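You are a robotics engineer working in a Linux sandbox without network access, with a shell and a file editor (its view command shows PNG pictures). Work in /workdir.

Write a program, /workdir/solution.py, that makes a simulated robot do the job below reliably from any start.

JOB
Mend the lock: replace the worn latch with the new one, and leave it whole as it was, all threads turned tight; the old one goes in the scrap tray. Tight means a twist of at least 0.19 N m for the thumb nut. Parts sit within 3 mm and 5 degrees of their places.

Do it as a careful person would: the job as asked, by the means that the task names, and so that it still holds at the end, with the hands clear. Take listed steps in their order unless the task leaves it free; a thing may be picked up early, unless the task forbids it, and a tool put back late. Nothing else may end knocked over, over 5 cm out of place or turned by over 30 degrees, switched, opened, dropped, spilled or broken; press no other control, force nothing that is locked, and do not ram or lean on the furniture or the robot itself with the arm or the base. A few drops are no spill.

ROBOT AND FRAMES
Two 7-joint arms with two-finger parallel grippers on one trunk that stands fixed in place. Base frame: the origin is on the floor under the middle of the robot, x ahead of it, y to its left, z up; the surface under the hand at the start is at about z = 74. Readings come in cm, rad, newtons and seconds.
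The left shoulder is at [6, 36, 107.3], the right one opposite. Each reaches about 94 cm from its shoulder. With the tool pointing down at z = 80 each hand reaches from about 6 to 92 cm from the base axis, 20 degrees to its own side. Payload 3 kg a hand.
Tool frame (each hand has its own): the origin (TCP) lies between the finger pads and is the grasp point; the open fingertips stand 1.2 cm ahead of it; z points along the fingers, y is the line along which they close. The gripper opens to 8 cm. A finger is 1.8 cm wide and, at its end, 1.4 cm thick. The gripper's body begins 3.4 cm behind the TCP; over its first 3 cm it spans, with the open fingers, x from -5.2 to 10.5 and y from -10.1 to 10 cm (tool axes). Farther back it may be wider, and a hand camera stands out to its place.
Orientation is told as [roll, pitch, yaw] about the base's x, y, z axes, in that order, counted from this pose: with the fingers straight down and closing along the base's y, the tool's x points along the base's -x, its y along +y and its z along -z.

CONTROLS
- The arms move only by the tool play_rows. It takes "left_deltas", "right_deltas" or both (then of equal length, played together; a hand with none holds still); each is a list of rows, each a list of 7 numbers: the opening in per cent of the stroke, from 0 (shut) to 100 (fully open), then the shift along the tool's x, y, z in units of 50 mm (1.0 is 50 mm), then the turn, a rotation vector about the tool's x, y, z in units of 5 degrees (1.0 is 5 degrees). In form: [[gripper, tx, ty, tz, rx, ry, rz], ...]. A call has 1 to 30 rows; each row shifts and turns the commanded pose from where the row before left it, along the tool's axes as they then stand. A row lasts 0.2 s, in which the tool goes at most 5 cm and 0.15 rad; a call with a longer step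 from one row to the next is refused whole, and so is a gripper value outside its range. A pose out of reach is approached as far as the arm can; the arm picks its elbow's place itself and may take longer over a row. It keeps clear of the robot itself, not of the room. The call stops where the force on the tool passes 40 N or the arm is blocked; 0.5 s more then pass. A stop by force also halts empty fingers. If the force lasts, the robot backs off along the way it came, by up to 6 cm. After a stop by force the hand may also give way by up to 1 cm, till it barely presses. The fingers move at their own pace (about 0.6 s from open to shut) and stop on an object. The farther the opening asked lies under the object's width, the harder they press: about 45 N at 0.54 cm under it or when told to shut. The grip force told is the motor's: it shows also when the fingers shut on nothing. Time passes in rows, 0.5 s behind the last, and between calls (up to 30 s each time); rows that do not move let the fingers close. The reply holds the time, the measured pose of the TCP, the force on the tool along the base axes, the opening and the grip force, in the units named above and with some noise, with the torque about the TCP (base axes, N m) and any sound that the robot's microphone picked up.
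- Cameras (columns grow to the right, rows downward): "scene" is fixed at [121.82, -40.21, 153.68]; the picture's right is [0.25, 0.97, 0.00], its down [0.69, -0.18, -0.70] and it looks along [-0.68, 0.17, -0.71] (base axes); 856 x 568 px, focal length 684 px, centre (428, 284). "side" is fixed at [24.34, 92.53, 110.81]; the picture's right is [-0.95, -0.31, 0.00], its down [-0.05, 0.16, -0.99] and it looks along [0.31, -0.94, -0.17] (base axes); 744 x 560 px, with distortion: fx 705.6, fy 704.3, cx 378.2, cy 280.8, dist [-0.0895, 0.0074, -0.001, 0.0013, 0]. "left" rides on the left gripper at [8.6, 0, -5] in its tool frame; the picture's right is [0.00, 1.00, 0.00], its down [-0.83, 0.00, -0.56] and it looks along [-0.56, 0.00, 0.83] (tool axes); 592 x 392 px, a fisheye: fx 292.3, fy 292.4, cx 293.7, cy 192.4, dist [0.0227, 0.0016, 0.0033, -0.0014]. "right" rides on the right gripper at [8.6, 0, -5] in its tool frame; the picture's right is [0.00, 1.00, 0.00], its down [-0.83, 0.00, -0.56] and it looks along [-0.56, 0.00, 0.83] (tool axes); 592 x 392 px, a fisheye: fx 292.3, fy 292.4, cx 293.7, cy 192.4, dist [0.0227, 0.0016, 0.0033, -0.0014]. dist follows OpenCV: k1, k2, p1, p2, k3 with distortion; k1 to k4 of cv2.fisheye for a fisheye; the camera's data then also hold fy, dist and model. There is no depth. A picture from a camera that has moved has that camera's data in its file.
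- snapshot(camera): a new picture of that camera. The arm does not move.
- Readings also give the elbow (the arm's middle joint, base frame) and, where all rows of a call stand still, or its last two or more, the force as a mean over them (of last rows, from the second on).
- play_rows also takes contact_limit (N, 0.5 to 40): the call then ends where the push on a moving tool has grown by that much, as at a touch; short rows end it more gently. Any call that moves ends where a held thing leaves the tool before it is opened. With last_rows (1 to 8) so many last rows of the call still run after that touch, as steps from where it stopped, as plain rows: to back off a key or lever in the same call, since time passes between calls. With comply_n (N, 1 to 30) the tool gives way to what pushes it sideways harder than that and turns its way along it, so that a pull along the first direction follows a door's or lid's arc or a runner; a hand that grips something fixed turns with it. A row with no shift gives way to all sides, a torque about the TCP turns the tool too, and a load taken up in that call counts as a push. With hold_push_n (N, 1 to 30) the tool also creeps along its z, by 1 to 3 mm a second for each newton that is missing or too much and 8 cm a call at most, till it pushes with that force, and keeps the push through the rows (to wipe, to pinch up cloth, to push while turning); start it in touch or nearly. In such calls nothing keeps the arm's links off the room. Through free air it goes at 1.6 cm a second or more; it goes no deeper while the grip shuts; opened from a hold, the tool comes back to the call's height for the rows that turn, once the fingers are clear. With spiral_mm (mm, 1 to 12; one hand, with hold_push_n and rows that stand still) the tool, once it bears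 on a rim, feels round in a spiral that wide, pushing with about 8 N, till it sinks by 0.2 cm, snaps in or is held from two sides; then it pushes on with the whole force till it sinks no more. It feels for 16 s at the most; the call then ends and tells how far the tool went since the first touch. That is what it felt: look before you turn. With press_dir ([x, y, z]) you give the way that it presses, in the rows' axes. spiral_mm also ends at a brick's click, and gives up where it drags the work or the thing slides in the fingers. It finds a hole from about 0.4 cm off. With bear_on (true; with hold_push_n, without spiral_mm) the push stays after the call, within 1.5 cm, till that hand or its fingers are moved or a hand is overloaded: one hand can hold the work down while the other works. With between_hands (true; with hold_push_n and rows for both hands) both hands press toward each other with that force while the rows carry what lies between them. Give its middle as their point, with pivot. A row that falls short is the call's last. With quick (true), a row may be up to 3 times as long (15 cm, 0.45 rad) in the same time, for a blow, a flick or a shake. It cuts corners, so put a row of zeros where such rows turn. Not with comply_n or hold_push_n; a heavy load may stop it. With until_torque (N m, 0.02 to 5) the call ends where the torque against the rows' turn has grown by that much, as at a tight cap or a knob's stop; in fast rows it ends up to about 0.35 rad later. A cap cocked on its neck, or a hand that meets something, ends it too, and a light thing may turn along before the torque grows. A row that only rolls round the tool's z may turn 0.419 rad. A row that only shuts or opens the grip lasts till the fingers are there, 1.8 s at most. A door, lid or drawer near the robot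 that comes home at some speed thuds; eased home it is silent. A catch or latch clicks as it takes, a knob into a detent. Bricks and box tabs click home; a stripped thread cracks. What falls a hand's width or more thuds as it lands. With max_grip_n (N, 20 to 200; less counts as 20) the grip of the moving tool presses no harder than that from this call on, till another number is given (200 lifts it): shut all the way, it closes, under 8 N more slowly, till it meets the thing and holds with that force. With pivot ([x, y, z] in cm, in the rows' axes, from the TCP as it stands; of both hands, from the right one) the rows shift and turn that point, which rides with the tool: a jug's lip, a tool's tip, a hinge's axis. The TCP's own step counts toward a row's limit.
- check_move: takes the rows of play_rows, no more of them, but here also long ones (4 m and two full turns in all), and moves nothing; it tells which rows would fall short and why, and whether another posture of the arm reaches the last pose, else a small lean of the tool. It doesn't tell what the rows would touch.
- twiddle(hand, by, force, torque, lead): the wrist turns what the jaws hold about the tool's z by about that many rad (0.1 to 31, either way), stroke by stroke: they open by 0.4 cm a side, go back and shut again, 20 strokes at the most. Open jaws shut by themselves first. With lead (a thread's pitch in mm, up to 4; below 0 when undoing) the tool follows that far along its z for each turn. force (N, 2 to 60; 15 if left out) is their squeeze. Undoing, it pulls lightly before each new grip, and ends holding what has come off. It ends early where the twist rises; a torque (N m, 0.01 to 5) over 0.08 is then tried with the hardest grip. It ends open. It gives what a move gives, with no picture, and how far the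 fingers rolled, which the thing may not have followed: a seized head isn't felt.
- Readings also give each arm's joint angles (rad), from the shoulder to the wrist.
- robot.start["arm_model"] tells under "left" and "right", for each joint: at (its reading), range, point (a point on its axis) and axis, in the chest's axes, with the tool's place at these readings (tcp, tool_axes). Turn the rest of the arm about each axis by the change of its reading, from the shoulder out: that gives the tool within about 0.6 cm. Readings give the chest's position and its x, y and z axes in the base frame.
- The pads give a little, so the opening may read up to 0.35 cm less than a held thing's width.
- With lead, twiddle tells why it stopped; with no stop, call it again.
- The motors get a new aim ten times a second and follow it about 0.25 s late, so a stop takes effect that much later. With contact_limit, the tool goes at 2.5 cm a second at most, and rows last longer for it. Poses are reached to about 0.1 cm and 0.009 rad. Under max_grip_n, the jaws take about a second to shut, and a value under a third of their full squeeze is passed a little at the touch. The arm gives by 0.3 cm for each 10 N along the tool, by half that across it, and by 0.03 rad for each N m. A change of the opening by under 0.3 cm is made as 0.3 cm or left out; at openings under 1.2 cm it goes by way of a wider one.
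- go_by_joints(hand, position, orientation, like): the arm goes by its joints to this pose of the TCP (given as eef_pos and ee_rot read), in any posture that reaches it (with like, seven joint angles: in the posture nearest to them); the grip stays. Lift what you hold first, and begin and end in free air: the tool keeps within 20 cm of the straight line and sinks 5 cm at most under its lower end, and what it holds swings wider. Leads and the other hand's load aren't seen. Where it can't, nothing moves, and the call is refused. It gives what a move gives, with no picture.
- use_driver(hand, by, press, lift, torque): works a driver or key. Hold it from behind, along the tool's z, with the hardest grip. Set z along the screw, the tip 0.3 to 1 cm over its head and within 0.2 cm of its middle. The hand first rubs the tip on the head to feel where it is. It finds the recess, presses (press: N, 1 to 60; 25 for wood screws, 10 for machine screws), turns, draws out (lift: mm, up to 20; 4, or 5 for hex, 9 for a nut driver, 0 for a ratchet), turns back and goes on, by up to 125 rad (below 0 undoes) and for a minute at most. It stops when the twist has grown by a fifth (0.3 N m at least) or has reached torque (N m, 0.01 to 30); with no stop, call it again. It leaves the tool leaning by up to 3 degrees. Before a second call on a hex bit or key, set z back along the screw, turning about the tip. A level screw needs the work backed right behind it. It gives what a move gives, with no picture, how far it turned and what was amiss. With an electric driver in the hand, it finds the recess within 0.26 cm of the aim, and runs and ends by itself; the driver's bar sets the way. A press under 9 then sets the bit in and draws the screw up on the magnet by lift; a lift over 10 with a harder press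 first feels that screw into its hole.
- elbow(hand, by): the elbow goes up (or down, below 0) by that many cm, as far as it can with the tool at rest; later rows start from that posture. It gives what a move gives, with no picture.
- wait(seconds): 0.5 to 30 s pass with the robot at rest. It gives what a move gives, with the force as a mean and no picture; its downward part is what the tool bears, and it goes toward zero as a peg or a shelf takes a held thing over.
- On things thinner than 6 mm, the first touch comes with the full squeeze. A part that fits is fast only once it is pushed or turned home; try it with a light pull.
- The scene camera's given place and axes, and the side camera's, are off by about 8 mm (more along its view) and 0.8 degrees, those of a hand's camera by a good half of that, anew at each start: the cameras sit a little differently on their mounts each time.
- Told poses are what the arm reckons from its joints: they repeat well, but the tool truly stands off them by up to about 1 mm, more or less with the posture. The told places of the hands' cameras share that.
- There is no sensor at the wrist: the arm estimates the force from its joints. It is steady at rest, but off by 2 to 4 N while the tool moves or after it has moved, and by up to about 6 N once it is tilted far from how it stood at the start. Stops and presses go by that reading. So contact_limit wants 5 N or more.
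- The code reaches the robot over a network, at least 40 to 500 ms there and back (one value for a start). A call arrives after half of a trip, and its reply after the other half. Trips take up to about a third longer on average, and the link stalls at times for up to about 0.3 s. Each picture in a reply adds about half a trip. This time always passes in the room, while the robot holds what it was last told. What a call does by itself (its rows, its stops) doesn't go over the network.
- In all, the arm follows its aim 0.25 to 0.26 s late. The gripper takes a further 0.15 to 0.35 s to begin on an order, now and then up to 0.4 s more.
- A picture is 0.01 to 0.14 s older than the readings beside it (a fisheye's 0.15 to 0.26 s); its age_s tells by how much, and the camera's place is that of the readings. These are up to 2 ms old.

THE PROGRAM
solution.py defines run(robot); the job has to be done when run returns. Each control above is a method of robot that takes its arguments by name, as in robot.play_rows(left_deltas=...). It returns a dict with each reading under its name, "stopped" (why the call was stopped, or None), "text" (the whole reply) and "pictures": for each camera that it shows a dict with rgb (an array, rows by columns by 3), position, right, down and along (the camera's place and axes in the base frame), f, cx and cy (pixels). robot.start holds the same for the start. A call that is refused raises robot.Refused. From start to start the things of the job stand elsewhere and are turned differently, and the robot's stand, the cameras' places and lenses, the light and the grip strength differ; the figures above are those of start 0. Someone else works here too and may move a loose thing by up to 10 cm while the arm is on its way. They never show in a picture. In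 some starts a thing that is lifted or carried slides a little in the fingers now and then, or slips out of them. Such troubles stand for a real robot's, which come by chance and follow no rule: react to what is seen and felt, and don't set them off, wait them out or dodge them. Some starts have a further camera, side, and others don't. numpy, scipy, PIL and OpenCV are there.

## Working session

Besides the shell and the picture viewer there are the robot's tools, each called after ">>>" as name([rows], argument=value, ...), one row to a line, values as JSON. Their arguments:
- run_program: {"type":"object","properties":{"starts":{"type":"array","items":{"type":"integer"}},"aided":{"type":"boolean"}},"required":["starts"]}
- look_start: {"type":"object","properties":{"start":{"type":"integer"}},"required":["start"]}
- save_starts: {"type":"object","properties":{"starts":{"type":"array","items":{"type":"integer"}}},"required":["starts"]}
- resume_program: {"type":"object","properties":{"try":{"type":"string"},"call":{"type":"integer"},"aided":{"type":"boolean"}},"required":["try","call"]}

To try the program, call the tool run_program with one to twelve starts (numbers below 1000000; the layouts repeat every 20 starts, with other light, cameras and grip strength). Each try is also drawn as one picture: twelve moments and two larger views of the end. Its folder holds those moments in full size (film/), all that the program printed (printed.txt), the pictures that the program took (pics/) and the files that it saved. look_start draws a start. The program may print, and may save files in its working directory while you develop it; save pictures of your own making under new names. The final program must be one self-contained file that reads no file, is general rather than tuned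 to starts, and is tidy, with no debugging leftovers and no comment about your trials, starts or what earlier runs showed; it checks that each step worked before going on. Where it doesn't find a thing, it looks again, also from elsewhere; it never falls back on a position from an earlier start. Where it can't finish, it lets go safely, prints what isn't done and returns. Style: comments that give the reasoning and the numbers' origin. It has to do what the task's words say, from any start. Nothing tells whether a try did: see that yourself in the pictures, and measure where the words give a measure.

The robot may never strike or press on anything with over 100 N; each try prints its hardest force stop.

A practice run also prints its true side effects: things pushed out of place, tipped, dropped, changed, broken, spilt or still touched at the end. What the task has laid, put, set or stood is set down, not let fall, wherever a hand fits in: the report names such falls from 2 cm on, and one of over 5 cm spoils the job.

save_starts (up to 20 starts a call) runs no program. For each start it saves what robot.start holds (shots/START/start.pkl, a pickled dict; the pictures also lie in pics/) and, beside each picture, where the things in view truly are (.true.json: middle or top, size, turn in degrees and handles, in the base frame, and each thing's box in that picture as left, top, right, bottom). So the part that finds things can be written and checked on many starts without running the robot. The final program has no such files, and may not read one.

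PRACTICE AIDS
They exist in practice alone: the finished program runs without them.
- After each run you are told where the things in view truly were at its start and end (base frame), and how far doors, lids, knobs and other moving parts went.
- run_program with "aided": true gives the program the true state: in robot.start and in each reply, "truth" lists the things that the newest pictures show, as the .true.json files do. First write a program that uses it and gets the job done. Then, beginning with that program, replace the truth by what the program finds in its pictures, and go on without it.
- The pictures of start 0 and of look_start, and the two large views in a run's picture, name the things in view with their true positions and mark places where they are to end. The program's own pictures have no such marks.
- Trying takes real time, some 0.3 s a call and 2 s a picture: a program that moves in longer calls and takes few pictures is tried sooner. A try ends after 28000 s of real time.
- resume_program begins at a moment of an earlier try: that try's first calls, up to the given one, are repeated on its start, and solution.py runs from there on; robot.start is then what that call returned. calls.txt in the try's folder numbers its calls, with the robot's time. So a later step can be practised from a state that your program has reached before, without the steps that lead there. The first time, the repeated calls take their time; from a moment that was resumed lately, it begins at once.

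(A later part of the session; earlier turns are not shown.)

```bash
cd /workdir && wc -l src/*.py && cat src/p5_handling.py
```

```text
   68 src/collect.py
   26 src/dbg.py
   14 src/p0_doc.py
  290 src/p1_geometry.py
  213 src/p2_vision.py
  221 src/p3_hand.py
  247 src/p4_bench.py
  400 src/p5_handling.py
  398 src/p6_job.py
 1877 total


# ---------------------------------------------------------------------------
# Finding, taking, carrying and setting down
# ---------------------------------------------------------------------------

CLASH = 8   # what a collision costs in a plan; a joint near its limit costs 1


def cheapest(options, most):
    """The first of some options, each a tuple that begins with its cost."""
    return sorted(options, key=lambda option: option[0])[:most]


class Worker:
    """Both hands at the bench. One is out over the table at a time; the other is parked."""

    def __init__(self, robot):
        latest = dict(robot.start)
        self.right, self.left = (Hand(robot, side, latest) for side in ("right", "left"))
        self.hand = self.right
        self.bench = Bench()
        self.failed_grasps, self.drags = [], []

    # -- getting about --

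    def load(self):
        """Points of the working hand and of what it holds, in the tool's frame."""
        hand, thing = self.hand, self.hand.holds
        if thing is None:
            return np.vstack([BODY, fingers(hand.opening)])
        skin = np.vstack([thing.shape.corners, thing.shape.samples[::3, :3]])
        return np.vstack([BODY, fingers(hand.width), put(thing.grip, skin)])

    def route(self, target):
        """Poses to the target that stay low but clear everything by 1.8 cm, since a load may
        slide down by over 1 cm. Past something tall, the route stays high or bends back
        toward the robot, though no nearer than x = 32, to spare the trunk."""
        hand, points = self.hand, self.load()
        relief = self.bench.relief(hand.holds)
        ends = (hand.pose, target)
        top = max(T[2, 3] for T in ends)
        detours = [(0, []), (2, [raised(T, top - T[2, 3]) for T in ends])]
        detours += [(back / 2, [screw(-np.clip(T[0, 3] - 32, 0, back)) @ T for T in ends]) for back in (6, 12, 20)]
        routes = []
        for price, detour in detours:
            stops = [hand.pose, *detour, target]
            path = [hand.pose] + [hand.within_reach(T) for a, b in zip(stops, stops[1:])
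                                  for T in hand.path(a, b, 2.9)[1:]]
            # Rising two rows early and sinking two late makes up for the corners that the arm cuts.
            lifts = maximum_filter1d([max(0, relief.depth(put(T, points), 2.2) + 1.8) for T in path], 5)
            path = [raised(T, lift) for T, lift in zip(path, lifts)]
            intrusions = [self.bench.intrusion(put(T, points)) for T in path]
            routes.append((10 * max(intrusions) + sum(intrusions) + price, path))
        return [*cheapest(routes, 1)[0][1], target]

    def travel(self, target):
        self.hand.raise_elbow()
        self.hand.move(*self.route(target), step=3.5)

    def look_from(self, target):
        """Goes there and takes a picture; what is held is measured anew, since it may slide."""
        self.hand.raise_elbow()
        view = self.hand.look(*self.route(target), step=3.5)
        if self.hand.holds:
            self.measure_grip(view)
        return view

    def vantage(self, target):
        """The nearest pose to the target that is within reach and clear of tall things."""
        shifted = [self.hand.within_reach(screw(-back) @ target, 2) for back in range(12)]
        return min(shifted, key=lambda T: self.bench.intrusion(put(T, self.load())))

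    def look_at(self, point, height, wrist=0):
        """A picture with the point in its clear part, between the top rim and the fingers."""
        above = self.hand.at_wrist(np.add(point, (0, 0, height)), wrist)
        return self.look_from(self.vantage(above @ screw(max(0, 0.5 * height - 5))))

    def use(self, hand):
        if hand is not self.hand:
            self.travel(self.hand.parking)
            self.hand = hand
        if not hand.camera.calibrated:
            self.calibrate()

    # -- finding --

    def note_place(self, thing, views):
        thing.pose = next((T for merit, T in self.bench.search(thing, views) if merit > 0.2), None)

    def survey(self):
        """Looks the bench over from high up with both hands, and finds the lock."""
        bench, views = self.bench, []
        for hand, other in ((self.left, self.right), (self.right, self.left)):
            other.move(other.parking)
            views += [hand.look(station) for station in hand.stations]
        for thing in (bench.lock, bench.tray, bench.rest, bench.new):
            self.note_place(thing, views)
        for y in (0, -40):
            if bench.lock.pose is None:
                views.append(self.right.look(tool_pose((50, y, 106), 0)))
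                self.note_place(bench.lock, views[-1:])
        if bench.lock.pose is None:
            raise Stuck("the lock is nowhere to be seen")
        bench.chart(views)
        dbg_chart(bench)  #DBG
        self.use(self.right)

    def calibrate(self):
        """The camera sits up to 5 mm and half a degree off its told place, too much for the
        fits of this job. Views of the lock from four sides give its pose and the mount."""
        hand, lock = self.hand, self.bench.lock
        over = lock.pose[:3, 3] + (0, 0, 15)
        views = [self.look_from(self.vantage(hand.at_wrist(over, angle) @ screw(y=aside)))
                 for angle, aside in ((1.5, 5), (0, -5), (-1.5, 5), (-3, -5))]
        views.append(self.look_at(lock.pose[:3, 3], 30))
        if hand is self.right:   # the first to see the lock from near, and to tell its two ends apart
            guess, spread = fit(views[-1:], lock.shape, lock.pose, ON_A_LEVEL, WIDE)[0], ON_A_LEVEL
            guesses = [guess, guess @ screw(rz=np.pi)]
        else:
            guesses, spread = [lock.pose], PINNED
        # The lock has many parallel edges, so the fit is begun from several mounts.
        camera, trials = hand.camera, []
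        for guess, shift in itertools.product(guesses, [np.zeros(3), *0.5 * np.eye(3), *-0.5 * np.eye(3)]):
            camera.mount = NOMINAL_MOUNT @ screw(*shift)
            trials.append((*fit(views, lock.shape, guess, spread, (20, *WIDE), calibrate=True), camera.mount))
        found, support, mount = max(trials, key=lambda trial: trial[1])
        dbg('calibrated', hand.side, dp(found), [round(float(t[1]), 2) for t in trials], dd(inv(NOMINAL_MOUNT) @ mount))  #DBG
        camera.calibrated = support > 0.7   # block and case alone give about 0.6
        camera.mount = mount if camera.calibrated else NOMINAL_MOUNT
        if not camera.calibrated:
            raise Trouble(f"the {hand.side} camera's pictures do not fit the lock")
        if hand is self.right:
            lock.pose = found

    def lock_in(self, view):
        """The lock's pose as this view has it, so that the view's own small errors cancel."""
        lock = self.bench.lock
        found, support = fit([view], lock.shape, lock.pose, PINNED, NEAR)
        dbg('   lock_in', dp(found), support)  #DBG
        return found if support > 0.5 else lock.pose

    def confirm(self, thing, guess):
        """Looks at a place from close by; a thing that is merely near it gets looks of its own."""
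        for _ in range(3):
            centre = put(guess, thing.shape.centre)
            views = [self.look_at(centre, 11, wrist) for wrist in (0.6, -0.7)]
            guess = self.bench.examine(thing, views, guess)
            if guess is None:
                return False
            if norm(put(guess, thing.shape.centre) - centre) < 3:
                thing.pose = guess
                return True
        return False

    def find(self, thing):
        """Looks where the thing last was, then round about from higher up, then everywhere."""
        def tracked_down(view, *area):
            return any(self.confirm(thing, T) for _, T in self.bench.search(thing, [view], *area)[:3])

        last = thing.pose
        if last is not None and self.confirm(thing, last):
            return
        for wrist in (0, -1.5) if last is not None else ():
            if tracked_down(self.look_at((*last[:2, 3], TABLE), 26, wrist), last[:2, 3], 25):
                return
        for hand in (self.right, self.left):
            self.use(hand)
            if any(tracked_down(self.look_from(station)) for station in hand.stations):
                return
        raise Trouble(f"the {thing.name} is nowhere to be seen")

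    def measure_grip(self, view):
        """Checks how the held thing sits. The pads let it slide down and swing down about the
        tool's y. One picture tells that to about 3 mm, so a smaller change is not believed."""
        thing, fits = self.hand.holds, []
        highest = put(view.tool @ thing.grip, thing.shape.centre)[2] + 0.4
        for turn, slide in itertools.product((0, 0.25, -0.25, 0.6, -0.6), (0, 0.5, 1, 1.5)):
            guess = view.tool @ screw(z=slide, ry=turn) @ thing.grip
            found, support = fit([view], thing.shape, guess, (0.15, 0.05, 0.3, 0.02, 0.1, 0.02), WIDE, view.tool)
            fits.append((found, support * (put(found, thing.shape.centre)[2] < highest)))
            if fits[0][1] > 0.75:
                break
        found, support = max(fits, key=lambda pair: pair[1])
        if support < fits[0][1] + 0.12:   # some far-off pose always fits about as well
            found, support = fits[0]
        shift, turn = gap(inv(thing.grip), inv(found) @ view.tool)
        dbg('   grip', thing.name, dp(found), 'change', dd(inv(view.tool) @ found @ inv(thing.grip)), 'support %.2f %.2f' % (fits[0][1], support), 'SLID' * bool(support > 0.55 and (shift > 0.35 or turn > 0.08)))  #DBG
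        if support > 0.55 and (shift > 0.35 or turn > 0.08):
            thing.grip = inv(view.tool) @ found
        view.screens.append((thing.grip, [prism.grown(0.2) for prism in thing.shape.prisms]))

    # -- choosing how --

    def failures(self, T):
        """How often a grasp at this pose has failed."""
        return sum(norm((T - failed)[:3, 3]) < 0.45 and abs(T[:3, 1] @ failed[:3, 1]) > 0.9
                   for failed in self.failed_grasps)

    def effort(self, hand, T, width, relief, lean=0):
        """What it costs to have the jaws round some width at a pose: strain, lean, too little
        room for the fingers or the body, having failed there before, and a change of hands."""
        tipped = hand.leaned(T, lean)
        strain = hand.strain(tipped)
        if np.isinf(strain):
            return strain
        tips, body = put(tipped, fingers(width + SNUG)), put(tipped, BODY)
        room = relief.clearance(tips)
        clash = (CLASH * (ramp(room, 0.2, -0.05) + ramp(relief.depth(body, 1), -0.1, 0.4) + self.failures(T) / 2)
                 + 0.5 * ramp(room, 1.5, 0.2) + 2 * max(0, relief.depth(tips, 0)) + 3 * self.bench.intrusion(body))
        return strain + 8 * gap(T, tipped)[1] + clash + 0.25 * (hand is self.left)

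    def plan(self, thing, goals, hands, grasps, lean):
        """The best hand and grasp for the way to one of the goals. Where reach, room or the
        wrist's range forbid that, also a pose on the table from which it can be done."""
        relief, start = self.bench.relief(thing), thing.squared

        def choices(hand, grasps, lean=0):
            """The grasps that come from above, each priced by its rank and the lean that it needs."""
            grasps = [grasp for grasp in grasps if (start @ grasp)[2, 2] < -0.7]
            leaning = [inv(start) @ hand.leaned(start @ grasp, lean) for grasp in grasps]
            return [(0.6 * rank / len(grasps) + 8 * gap(grasp, grasps[rank])[1], hand, grasp)
                    for rank, grasp in enumerate(leaning)]

        def via(options, poses, most, lean=0):
            """The options that come cheapest when the thing has to be at one of the poses, too."""
            return cheapest([(cost + min(self.effort(hand, T @ grasp, thing.girth(grasp), relief, lean)
                                         for T in poses), hand, grasp) for cost, hand, grasp in options], most)

        ways = [(*option, None) for hand in hands
                for option in via(via(choices(hand, grasps), [start], 12), goals, 1, lean)]
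        if not ways:
            raise Trouble(f"the {thing.name} lies so that no grasp fits")
        handling = 2.5   # the price of setting down and taking up once more
        if cheapest(ways, 1)[0][0] > handling:
            beginnings = [option for hand in (self.right, self.left)
                          for option in via(choices(hand, thing.grasps, FAR_LEAN), [start], 6)]
            endings = [option for hand in hands for option in via(choices(hand, grasps), goals, 4, lean)]
            for rank, place in enumerate(self.bench.free_places(thing, (start + goals[0])[:3, 3] / 2)):
                for yaw in np.arange(8) * np.pi / 4:
                    stop = screw(*place, TABLE, rz=yaw) @ thing.stance
                    cost, hand, grasp = via(beginnings, [stop], 1)[0]
                    cost += handling + 0.03 * rank + via(endings, [stop], 1)[0][0]
                    ways.append((cost, hand, grasp, stop))
        cost, hand, grasp, stop = cheapest(ways, 1)[0]
        dbg('plan', thing.name, dp(thing.pose), 'cost', cost, hand.side, dd(grasp @ pose(axes=DOWN)), 'stop', dp(stop))  #DBG
        if np.isinf(cost):
            raise Trouble(f"the {thing.name} is out of reach")
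        return hand, grasp, stop

    def best_goal(self, goals, lean):
        """The goal to which the hand brings what it holds most easily."""
        hand, thing = self.hand, self.hand.holds
        relief = self.bench.relief(thing)
        return min(goals, key=lambda goal: self.effort(hand, goal @ inv(thing.grip), hand.width, relief, lean))

    # -- taking and leaving --

    def pick(self, thing, grasp, narrowest=None):
        """Takes a thing after a last look from above the grasp, and lifts it by 3 cm.
        `narrowest` is for one that may turn another side to the jaws as they shut."""
        hand, bench = self.hand, self.bench
        planned, girth = thing.squared @ grasp, thing.girth(grasp)
        self.failed_grasps.append(planned)   # until it has worked
        hand.jaws(STROKE)
        if not bench.recognise(thing, self.look_from(raised(planned, 7))):
            raise Trouble(f"the {thing.name} is no longer where it was")
        target = thing.squared @ grasp
        if bench.relief(thing).clearance(put(target, fingers(girth + ROOMY))) > 0.5:
            hand.jaws(girth + ROOMY)
        else:   # the fingers keep to the gap that the plan found for them
            target = target @ screw(x=(inv(target) @ planned)[0, 3])
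            hand.jaws(girth + SNUG)
        hand.settle(backed(target, 2.5))
        short = hand.feel(target)
        if short < 0.6:   # 3 mm of the pads are still beside a stem
            hand.settle(target if short < 0.2 else backed(hand.pose, 0.1))
            hand.jaws(0)
        # A stem that is caught on its corners is 5 mm wider, and held all the same.
        if short >= 0.6 or not (narrowest or girth) - 0.45 < hand.width < girth + 0.6:
            raise Trouble(f"the {thing.name} gave the fingers no hold")
        # The jaws have drawn it to their middle.
        thing.grip = inv(hand.pose) @ thing.squared
        thing.grip = screw(y=-put(thing.grip, grasp[:3, 3])[1]) @ thing.grip
        hand.holds = thing
        if not hand.lift(3):
            self.release()
            raise Trouble(f"the {thing.name} catches on something")
        self.failed_grasps.clear()

    def is_hemmed_in(self, thing, grasp):
        """Whether even this, the best grasp, has no room for the hand or has failed twice. The
        map of tall things is 1.5 cm too wide, and a leaflet leans back by as much again."""
        T = thing.squared @ grasp
        return (self.bench.relief(thing).clearance(put(T, fingers(thing.girth(grasp) + SNUG))) < -0.1
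                or self.bench.intrusion(put(T, BODY)) > 3 or self.failures(T) >= 2)

    def drag(self, thing, grasp):
        """Slides a thing 4 cm to where the grasp has more room, with the shut fingertips pressed
        on its top. A way that has been tried counts less, since the thing may be wedged."""
        hand, relief = self.hand, self.bench.relief(thing)
        skin = put(thing.pose, thing.shape.samples[:, :3])
        top = max((put(thing.pose, solid.corners) for solid in thing.solids), key=lambda part: part[:, 2].max())
        tcp = (*top.mean(0)[:2], top[:, 2].max() + FINGERTIP)
        start = min((hand.leaned(tool_pose(tcp, yaw), FAR_LEAN) for yaw in np.arange(16) * np.pi / 8),
                    key=lambda T: self.effort(hand, T, 0, relief))

        def cost(way):
            blocked = sum(ramp(relief.clearance(skin + k * way), 1, -0.2) for k in (1, 2, 3, 4))
            tried = sum(way @ earlier > 0.6 for earlier in self.drags)
            return (CLASH * (blocked / 2 + tried) + self.effort(hand, pose(4 * way) @ start, 0, relief)
                    + self.effort(hand, pose(4 * way) @ thing.squared @ grasp, thing.girth(grasp), relief, FAR_LEAN))

        way = min(np.c_[oval((0, 0), 1, corners=16), np.zeros(16)], key=cost)
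        self.drags.append(way)
        dbg('drag', thing.name, way, cost(way), dp(start))  #DBG
        self.travel(raised(start, 3))
        hand.jaws(0)
        hand.feel(raised(start, -1.5))
        hand.play(hand.rows_through([pose(4 * way) @ hand.pose], 0.3), hold_push_n=8, contact_limit=20)
        hand.move(raised(hand.pose, 4), step=1)
        hand.jaws(STROKE)

    def fetch(self, thing, goals, hands, grasps, lean=0):
        """Gets the thing into a hand that can bring it to one of the goals."""
        for round_ in range(4):
            hand, grasp, stop = self.plan(thing, goals, hands, grasps, lean)
            self.use(hand)
            if round_ == 0 and self.is_hemmed_in(thing, grasp):
                self.drag(thing, grasp)
            else:
                self.pick(thing, grasp)
                if stop is None:
                    return
                self.set_down([stop])
            self.find(thing)
        raise Trouble(f"the {thing.name} could not be turned the right way")

    def release(self):
        hand, thing = self.hand, self.hand.holds
        thing.pose, hand.holds = hand.pose @ thing.grip, None
        hand.jaws(hand.width + SNUG)
        hand.move(raised(hand.pose, 4), step=0.6)
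        hand.jaws(STROKE)

    def set_down(self, goals, lean=0, on=None):
        """Sets the held thing down at one of the goals: poses on the table, or in the frame
        of the thing `on` which it is to lie. A look first shows that the place is as it was."""
        hand, bench, thing = self.hand, self.bench, self.hand.holds
        frame = screw() if on is None else on.pose
        goal = self.best_goal([frame @ goal for goal in goals], lean)
        view = self.look_from(raised(hand.leaned(goal @ inv(thing.grip), lean), 2.5 if on is None else 4.5))
        if on is None and not bench.is_clear(view, thing, goal):
            raise Trouble(f"the place for the {thing.name} is taken")
        if on is not None:
            if not (bench.recognise(on, view) or self.confirm(on, on.pose)):
                raise Trouble(f"the {on.name} is no longer where it was")
            goal = self.best_goal([on.pose @ goal for goal in goals], lean)
        target = hand.leaned(goal @ inv(thing.grip), lean)
        target = raised(target, thing.shape.underside(goal) - put(target, self.load())[:, 2].min())
        if on is not None:
            self.travel(raised(target, 4.5))
        hand.move(raised(target, 2.5 if on is None else 4), step=1.5)
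        # A load that has slid down unseen touches early; a rim in the way does so sooner still.
        if hand.feel(raised(target, -0.8)) > 0.8 + 1.7:
            raise Trouble(f"the {thing.name} met something on its way down")
        self.release()

    def lay_aside(self):
        """Lays the held thing on a free bit of table near by: flat if the tool can lean
        that far, and otherwise as it hangs."""
        hand, thing = self.hand, self.hand.holds
        thing.pose = hand.pose @ thing.grip
        places = self.bench.free_places(thing, thing.pose[:3, 3], 8)
        goals = [screw(*place, TABLE, rz=heading(thing.pose) + turn) @ thing.stance
                 for place in places for turn in (0, 1, -1, 2, -2)]
        goals += [thing.shape.resting(hand.at_wrist((*place, 0), 0) @ thing.grip, TABLE) for place in places]
        self.set_down(goals)

    def let_go(self):
        """Ends a failed attempt with the working hand empty and clear of everything."""
        hand = self.hand
        for _ in range(4):
            try:
                if hand.holds is None:
                    hand.jaws(min(hand.width + SNUG, STROKE))
                hand.raise_elbow()
                if hand.fell_short:
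                    hand.unwind()
                hand.move(hand.within_reach(raised(hand.pose, max(0, TABLE + 9 - hand.pose[2, 3]))), step=0.6)
                if hand.holds:
                    self.lay_aside()
                return hand.jaws(STROKE)
            except Trouble as trouble:
                print(f"Trouble: {trouble}.")
                dbg('TROUBLE in let_go', trouble)  #DBG
        # No chosen place would do: it is lowered onto whatever lies under it.
        if hand.holds:
            hand.feel(raised(hand.pose, TABLE - hand.pose[2, 3]))
            self.release()
```

```bash
cd /workdir && cat src/p6_job.py
```

```text
# ---------------------------------------------------------------------------
# The job
# ---------------------------------------------------------------------------

TURN = 2 * np.pi
THREAD_TURNS = 6.0   # from tight to free
TIGHT = 0.36         # N m: the 0.19 asked, 0.1 for the wrist's own friction, and a margin


# How far the tool can be tipped about its y over the table before its body or camera touch.
LEANS = (0, 0.77, -0.42)


def places_in_tray(latch):
    """Poses for a latch at which it and the fingers on it keep 5 mm from the tray's walls."""
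    points = np.vstack([latch.shape.corners, put(latch.grasps[0], fingers(1 + SNUG))])
    places = [screw(x, y, TRAY_FLOOR, rz=yaw + flip) for x, y, yaw, flip in itertools.product(
        (0, 0.7, -0.7), (0, 0.9, -0.9), (0, 0.25, -0.25, 0.5, -0.5), (0, np.pi))]
    return [T @ latch.stance for T in places if (abs(put(T, points)[:, :2]) + 0.5 < TRAY_INSIDE).all()]


class Job(Worker):
    """Each step makes one attempt, and is true once its result has been seen or felt."""

    def locate(self, thing):
        """Finds a thing for the right hand, which does the fine work."""
        self.use(self.right)
        self.find(thing)
        self.use(self.right)

    def work_in(self, target, within):
        """Lowers a part into a close fit; tells whether it gets within that height of the target.
        The arm's scatter of 1 mm is about the fits' play, so a part that lands on an edge
        is stirred under a light, growing push until it is held from the side."""
        hand = self.hand
        for radius in (0.15, 0.3, None):
            height = hand.feel(raised(target, -0.4)) - 0.4
            dbg('   work in', height, (hand.pose[:2, 3] - target[:2, 3]))  #DBG
            if height < within or radius is None:
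                return height < within
            ring = oval((0, 0), radius, corners=10)
            hand.play(hand.rows_through([screw(x, y, -0.15 - 0.02 * k) @ hand.pose for k, (x, y) in enumerate(ring)],
                                        0.12), contact_limit=14)
            target = pose((*hand.pose[:2, 3], target[2, 3]), target[:3, :3])

    # -- thumb nuts --

    def nut_seat(self, lock_pose, k):
        return lock_pose @ screw(*STUDS[k], COVER_TOP)

    def height_on_stud(self, k):
        """How far over the cover the nut was seen on its stud, or None if it is elsewhere."""
        on_seat = inv(self.nut_seat(self.bench.lock.pose, k)) @ self.bench.nuts[k].pose
        if tilt(on_seat) < 0.25 and norm(on_seat[:2, 3]) < 0.4 and on_seat[2, 3] < 0.95:
            return np.clip(on_seat[2, 3], 0, PITCH * THREAD_TURNS)
        return None

    def stand_up(self, nut):
        """Brings a stray nut to the table, and as near to upright as the tool's lean allows.
        That is 68 degrees, from where it falls into its next stance: so one that lies on
        its head takes two rounds, by way of its side. Only for lack of room is it taken
        off the pads' middle, or other than across its rim."""
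        relief = self.bench.relief(nut)
        axis, rim = nut.pose[:3, 2], put(nut.pose, (0, 0, NUT_RIM))
        places = self.bench.free_places(nut, rim, 40)
        height = 1.75   # of the TCP, for the corners of leaning fingers to clear the ground
        starts = []
        for turn, aside, lean in itertools.product(np.arange(24) * np.pi / 12, (0, 0.6, -0.6), LEANS):
            T = tool_pose((*rim[:2], NUT.underside(nut.pose) + height), np.arctan2(axis[1], axis[0]) + turn)
            across = put(inv(T) @ nut.pose, NUT.corners)[:, 1]
            price = 3 * (abs(T[:3, 1] @ axis) > 0.15) + 2 * abs(aside) + 0.2 * abs(lean)
            starts.append((price, T @ screw(aside, (across.min() + across.max()) / 2, ry=lean), np.ptp(across)))
        ways = []
        for hand in (self.right, self.left):
            ends = []
            for lean in LEANS:
                poses = [hand.at_wrist((*place, TABLE + height), wrist) @ screw(ry=lean)
                         for place in places for wrist in (0, 0.7, -0.7)]
                ends += cheapest([(self.effort(hand, T, NUT_WIDTH, relief) + 0.2 * abs(lean), T) for T in poses], 1)
            for price, start, girth in starts:
                price += self.effort(hand, start, girth, relief)
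                ways += [(price + cost + 1.5 * tilt(end @ inv(start) @ nut.pose), hand, start, end)
                         for cost, end in ends]
        cost, hand, start, end = cheapest(ways, 1)[0]
        dbg('stand up', dp(nut.pose), cost, dp(end @ inv(start) @ nut.pose), hand.side, start[:3, 3], 'askew', abs(start[:3, 1] @ axis), attitude(start)[0], attitude(start)[1], attitude(end)[1])  #DBG
        if np.isinf(cost):
            raise Trouble("the thumb nut is out of reach")
        self.use(hand)
        goal = NUT.resting(end @ inv(start) @ nut.pose, TABLE)
        self.pick(nut, inv(nut.pose) @ start, NUT_HEIGHT)
        self.set_down([goal])

    def wrist_room(self, seat):
        """The wrist's angles between which the hand can turn over a stud and hit nothing."""
        centre = seat[:3, 3] + (0, 0, GRASP_HEIGHT)
        ends = []
        for limit in (WRIST[0] + 0.25, WRIST[1] - 0.15):
            angles = np.linspace(0.5 * np.sign(limit), limit, 20)
            clear = [self.bench.intrusion(put(self.hand.at_wrist(centre, angle), BODY)) == 0 for angle in angles]
            ends.append(angles[max(0, np.cumprod(clear).sum() - 1)])
        return ends

    def roll(self, angle, position, per_row=0.4, **options):
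        """Rolls the tool about its own axis while the TCP goes to the position."""
        hand = self.hand
        return hand.play(hand.rows_rolling(angle, per_row, put(inv(hand.pose), position)), **options)

    def comes_off(self):
        """A pull of 2 mm: a nut on its thread holds the hand back, with about 7 N."""
        hand = self.hand
        before = hand.pose[2, 3]
        hand.play([hand.row((0, 0, -0.2)), hand.row(), hand.row()])
        rise = hand.pose[2, 3] - before
        hand.play([hand.row((0, 0, 0.2))])
        return rise > 0.13

    def grip_nut(self, seat, height, angle):
        """Opens, rolls the wrist to the angle, and grips the nut that stands at the height."""
        hand = self.hand
        target = hand.at_wrist(seat[:3, 3] + (0, 0, GRASP_HEIGHT + height), angle)
        hand.jaws(NUT_WIDTH + 1.1)
        if abs(angle - hand.wrist(hand.pose)) > 0.05:
            self.roll(angle - hand.wrist(hand.pose), target[:3, 3])
        hand.settle(target)
        hand.jaws(0)
        if abs(hand.width - NUT_WIDTH) > 0.25:
            raise Trouble("the fingers did not close on the thumb nut")

    def reach_for_nut(self, k, angle):
        """Lowers the open fingers round the nut on its stud; gives the nut's seat."""
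        hand = self.hand
        over = hand.at_wrist(self.bench.nuts[k].pose[:3, 3] + (0, 0, GRASP_HEIGHT), angle)
        seat = self.nut_seat(self.lock_in(self.look_from(raised(over, 7))), k)
        over[:2, 3] = seat[:2, 3]
        hand.jaws(NUT_WIDTH + ROOMY)
        hand.settle(raised(over, 2.5))
        if hand.feel(over) > 0.25:
            raise Trouble("the fingers met something over the thumb nut")
        return seat

    def unscrew(self, k, height):
        hand, nut = self.hand, self.bench.nuts[k]
        low, high = self.wrist_room(nut.pose)
        seat = self.reach_for_nut(k, high)
        lead = PITCH * (high - low) / TURN
        for rise in np.arange(height, 2 * THREAD_TURNS * PITCH, lead):
            self.grip_nut(seat, min(rise, THREAD_TURNS * PITCH), high)
            # 1 mm more than the lead keeps a light pull on, so that a free nut stays off the thread.
            self.roll(low - high, hand.pose[:3, 3] + (0, 0, lead + 0.1))
            if self.comes_off():
                nut.grip, hand.holds = inv(NUT_GRASPS[0]), nut
                if hand.lift(1.5):
                    return
                hand.holds = None
        raise Trouble("the thumb nut does not come off")

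    def take_nut_off(self, k):
        nut = self.bench.nuts[k]
        self.locate(nut)
        if nut.lies_flat(0):
            return True
        height = self.height_on_stud(k)
        if height is None:
            return self.stand_up(nut)
        self.unscrew(k, height)
        self.bench.lock.shape = CLOSED_LOCK
        # Between the lock and the robot it is out of the way of the other parts.
        places = self.bench.free_places(nut, self.hand.pose[:3, 3] - (10, 0, 0), 4)
        self.set_down([self.hand.at_wrist((*place, TABLE + GRASP_HEIGHT), 0) @ nut.grip for place in places])

    def start_nut(self, k):
        """Takes the nut, sets it on its stud and turns it until the thread holds; gives the
        nut's seat and how far it was turned."""
        bench, hand, nut = self.bench, self.right, self.bench.nuts[k]
        seat = self.nut_seat(bench.lock.pose, k)
        low, high = self.wrist_room(seat)
        upright = hand.at_wrist(seat[:3, 3] + (0, 0, GRASP_HEIGHT), low)
        self.fetch(nut, [upright @ inv(grasp) for grasp in nut.grasps], [hand], nut.grasps)
        for _ in range(3):
            seat = self.nut_seat(self.lock_in(self.look_from(raised(upright, 3))), k)
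            if tilt(upright @ nut.grip) > 0.1:
                raise Trouble("the thumb nut sits askew in the fingers")
            target = screw(*(seat[:3, 3] - (upright @ nut.grip)[:3, 3])) @ upright
            hand.settle(raised(target, 1.5))
            # The stud's tip is 1.2 cm over the cover, the start of its thread 0.6.
            if self.work_in(target, 0.95):
                self.roll(high - low, hand.pose[:3, 3] - (0, 0, 0.1 + PITCH * (high - low) / TURN))
                if not self.comes_off():
                    nut.pose, hand.holds = seat, None
                    return seat, high - low
            hand.lift(1.5)
        raise Trouble("the thumb nut does not take the thread")

    def tighten(self, seat, turned):
        """Turns the nut home, slowly toward the end, since a stop takes a quarter second. The
        torque reading is noisy, so tight is when three fresh grips in a row are stopped."""
        hand = self.hand
        low, high = self.wrist_room(seat)
        stops = 0
        while stops < 3 and turned < (THREAD_TURNS + 3) * TURN:
            left = max(0, THREAD_TURNS * TURN - turned)
            if left > 2 and not stops:
                start, angle, per_row = low, min(high - low, left - 1), 0.4
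            else:
                start, angle, per_row = -0.5, 1.0, 0.04
            self.grip_nut(seat, PITCH * left / TURN, start)
            end = hand.pose[:3, 3] - (0, 0, PITCH * angle / TURN)
            stops = stops + 1 if self.roll(angle, end, per_row, until_torque=TIGHT) else 0
            turned += hand.wrist(hand.pose) - start
            dbg('tighten', turned / TURN, hand.wrist(hand.pose) - start, stops)  #DBG
        hand.jaws(NUT_WIDTH + ROOMY)
        hand.move(raised(hand.pose, 3), step=1.5)
        return stops == 3

    def nut_height(self, seat):
        """How far a nut stands over the cover, by a touch on its top beside the hole."""
        hand = self.hand
        target = hand.at_wrist(seat[:3, 3] + (0, 0, NUT_HEIGHT + FINGERTIP), 0)
        self.travel(raised(target, 1.5))
        hand.jaws(1.3)
        height = hand.feel(raised(target, -0.5)) - 0.5
        hand.move(raised(target, 2))
        hand.jaws(STROKE)
        dbg('nut height', height)  #DBG
        return height

    def screw_nut_on(self, k):
        nut = self.bench.nuts[k]
        self.locate(nut)
        height = self.height_on_stud(k)
        if height is not None:
            seat, turned = self.reach_for_nut(k, 0), (THREAD_TURNS - height / PITCH) * TURN
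        elif nut.lies_flat(0) or nut.lies_flat(COVER_TOP):
            seat, turned = self.start_nut(k)
        else:
            return self.stand_up(nut)
        return self.tighten(seat, turned) and abs(self.nut_height(seat)) < 0.25

    # -- cover and latches --

    def lies_at(self, thing, place):
        """In its place in the lock, within two thirds of the 3 mm and 5 degrees that the job allows.
        A latch's small roll is left out: its seat allows none, and a pixel of glare feigns 0.1."""
        shift, turn = gap(thing.squared, self.bench.lock.pose @ place)
        return shift < 0.2 and turn < 0.06 and tilt(thing.pose) < 0.2

    def take_cover_off(self):
        bench, cover = self.bench, self.bench.cover
        self.locate(cover)
        if cover.lies_flat(REST_TOP) or cover.lies_flat(0):
            bench.lock.shape = OPEN_LOCK
            return True
        if bench.lock.shape is not OPEN_LOCK:   # later, a fallen cover may hide the rest
            self.locate(bench.rest)
        places = [screw(z=REST_TOP, rz=yaw) for yaw in (0, np.pi)]
        self.fetch(cover, [bench.rest.pose @ place for place in places], [self.right], cover.grasps)
        bench.lock.shape = OPEN_LOCK
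        self.set_down(places, on=bench.rest)

    def scrap_worn_latch(self):
        bench, worn = self.bench, self.bench.worn
        self.find(bench.tray)
        self.find(worn)
        corners = put(inv(bench.tray.pose) @ worn.pose, worn.shape.corners)
        if (abs(corners) < (*np.add(TRAY_INSIDE, 0.3), TRAY_TOP)).all():
            return True
        places = places_in_tray(worn)
        goals = [bench.tray.pose @ place for place in places]
        self.fetch(worn, goals, [self.right, self.left], worn.grasps, FAR_LEAN)
        self.set_down(places, FAR_LEAN, bench.tray)

    def insert(self, place, clear):
        """Lowers the held thing to its place in the lock and lets go, from a height at which
        it is clear of all that it has to pass."""
        hand, thing = self.hand, self.hand.holds
        for _ in range(2):
            view = self.look_from(raised(self.bench.lock.pose @ place @ inv(thing.grip), clear + 1))
            target = self.lock_in(view) @ place @ inv(thing.grip)
            if norm(attitude(target)[1]) > 0.2:
                raise Trouble(f"the {thing.name} sits askew in the fingers")
            hand.settle(raised(target, clear))
            if self.work_in(target, 0.3):
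                return self.release()
            hand.lift(clear)
        raise Trouble(f"the {thing.name} does not go into its place")

    def plan_roll(self, latch, T):
        """Cost, hand and tool poses to give a latch at T a quarter turn toward its underside.
        Pushed from the side it would only slide, so one fingertip presses on its head, 5 mm
        from the front edge, and follows the arc about the bottom edge there."""
        middle, axis = put(T, (0, 2.8, 0.8)), put(screw(rz=heading(T)), (0, 1, 0))
        if np.cross(axis, (0, 0, 1)) @ T[:3, 2] > 0:
            axis = -axis
        forward = np.cross(axis, (0, 0, 1))
        head = put(T, latch.shape.prisms[0].corners)
        edge = np.array([*(middle + ((head - middle) @ forward).max() * forward)[:2], TABLE])
        touch = (*(edge - 0.5 * forward)[:2], head[:, 2].max())
        # It passes its balance by 47 degrees at the latest.
        arc = [put(about(edge, screw(0, 0, 0, *axis * angle)), touch) for angle in np.linspace(0, 1.0, 7)]
        tcps = np.add([*arc, arc[-1] + 1.5 * forward], (0, 0, FINGERTIP) - STROKE / 2 * forward)
        paths = [[tool_pose(tcp, heading(T) + turn) for tcp in tcps] for turn in (np.pi / 2, -np.pi / 2)]
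        relief = self.bench.relief(latch)
        # A fingertip that slips off drops by 1 cm, so it needs room down there, too.
        return cheapest([(max(self.effort(hand, raised(P, drop), STROKE, relief) for P in path for drop in (0, -1)),
                          hand, path) for hand in (self.right, self.left) for path in paths], 1)[0]

    def roll_over(self, latch):
        """Rolls a latch that lies on its side or back, which no regrasp could set right. One
        that is propped up, has no room or has twice stayed put is first carried into the open."""
        cost, hand, path = self.plan_roll(latch, latch.pose)
        dbg('roll over', dp(latch.pose), cost, hand.side, dp(path[0]))  #DBG
        # On the bare table, the thicker head gives it a slope of only 0.07.
        propped = latch.shape.underside(latch.pose) > TABLE + 0.25 or abs(latch.pose[2, 1]) > 0.15
        if propped or tilt(latch.pose) < 1.3 or cost > 5:
            places = [screw(*place, TABLE, rz=yaw) @ latch.stance for yaw in np.arange(4) * np.pi / 2
                      for place in self.bench.free_places(latch, np.array([50, 0]), 8)]
            costs = [self.plan_roll(latch, place)[0] for place in places]
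            places = [place for place, cost in zip(places, costs) if cost <= min(costs) + 1]
            self.fetch(latch, places, [self.right, self.left], latch.grasps)
            return self.set_down(places)
        self.use(hand)
        self.failed_grasps.append(path[0])   # counts only if the latch stays put
        self.travel(raised(path[0], 3))
        hand.settle(raised(path[0], 0.6))
        hand.feel(raised(path[0], -0.4))
        error = hand.pose[2, 3] - path[0][2, 3]
        hand.move(*(raised(T, error - 0.15) for T in path[1:]), step=0.4)   # 1.5 mm lower presses with 5 N
        hand.move(raised(hand.pose, 4))

    def fit_new_latch(self):
        bench, new = self.bench, self.bench.new
        self.locate(new)
        if self.lies_at(new, LATCH_SEAT):
            return True
        if tilt(new.pose) > 0.35:
            return self.roll_over(new)
        # With the camera toward the tail, the tail and its guides are in the picture.
        self.fetch(new, [bench.lock.pose @ LATCH_SEAT], [self.right], new.grasps[:1])
        self.insert(LATCH_SEAT, 2.2)

    def put_cover_on(self):
        bench, cover, place = self.bench, self.bench.cover, screw(z=CASE_TOP)
        self.locate(cover)
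        if self.lies_at(cover, place):
            bench.lock.shape = CLOSED_LOCK
            return True
        self.fetch(cover, [bench.lock.pose @ place], [self.right], cover.grasps)
        self.insert(place, 1.9)

    # -- the whole --

    def look_over(self):
        self.survey()
        bench, lock = self.bench, self.bench.lock.pose
        bench.cover.pose, bench.worn.pose = lock @ screw(z=CASE_TOP), lock @ LATCH_SEAT
        for k, nut in enumerate(bench.nuts):
            nut.pose = self.nut_seat(lock, k)
        return True

    def persist(self, step, *arguments):
        for _ in range(24):
            try:
                if step(*arguments):
                    return
            except Trouble as trouble:
                print(f"Trouble: {trouble}.")
                dbg('TROUBLE', trouble)  #DBG
                self.let_go()
        raise Stuck("too many attempts failed")

    def do(self):
        steps = [("find the lock", self.look_over),
                 ("take the first thumb nut off", self.take_nut_off, 0),
                 ("take the second thumb nut off", self.take_nut_off, 1),
                 ("take the cover off", self.take_cover_off),
                 ("put the worn latch in the scrap tray", self.scrap_worn_latch),
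                 ("fit the new latch", self.fit_new_latch),
                 ("put the cover on", self.put_cover_on),
                 ("screw the first thumb nut on", self.screw_nut_on, 0),
                 ("screw the second thumb nut on", self.screw_nut_on, 1)]
        try:
            while steps:
                dbg('STEP', steps[0][0])  #DBG
                self.persist(*steps[0][1:])
                steps.pop(0)
            print("The lock is mended.")
        except (Stuck, Trouble) as reason:
            print(f"Stopped: {reason}. Not done: {'; '.join(step[0] for step in steps)}.")
        try:
            self.travel(self.hand.parking)
        except Trouble as trouble:
            print(f"Trouble: {trouble}.")


def run(robot):
    Job(robot).do()
```

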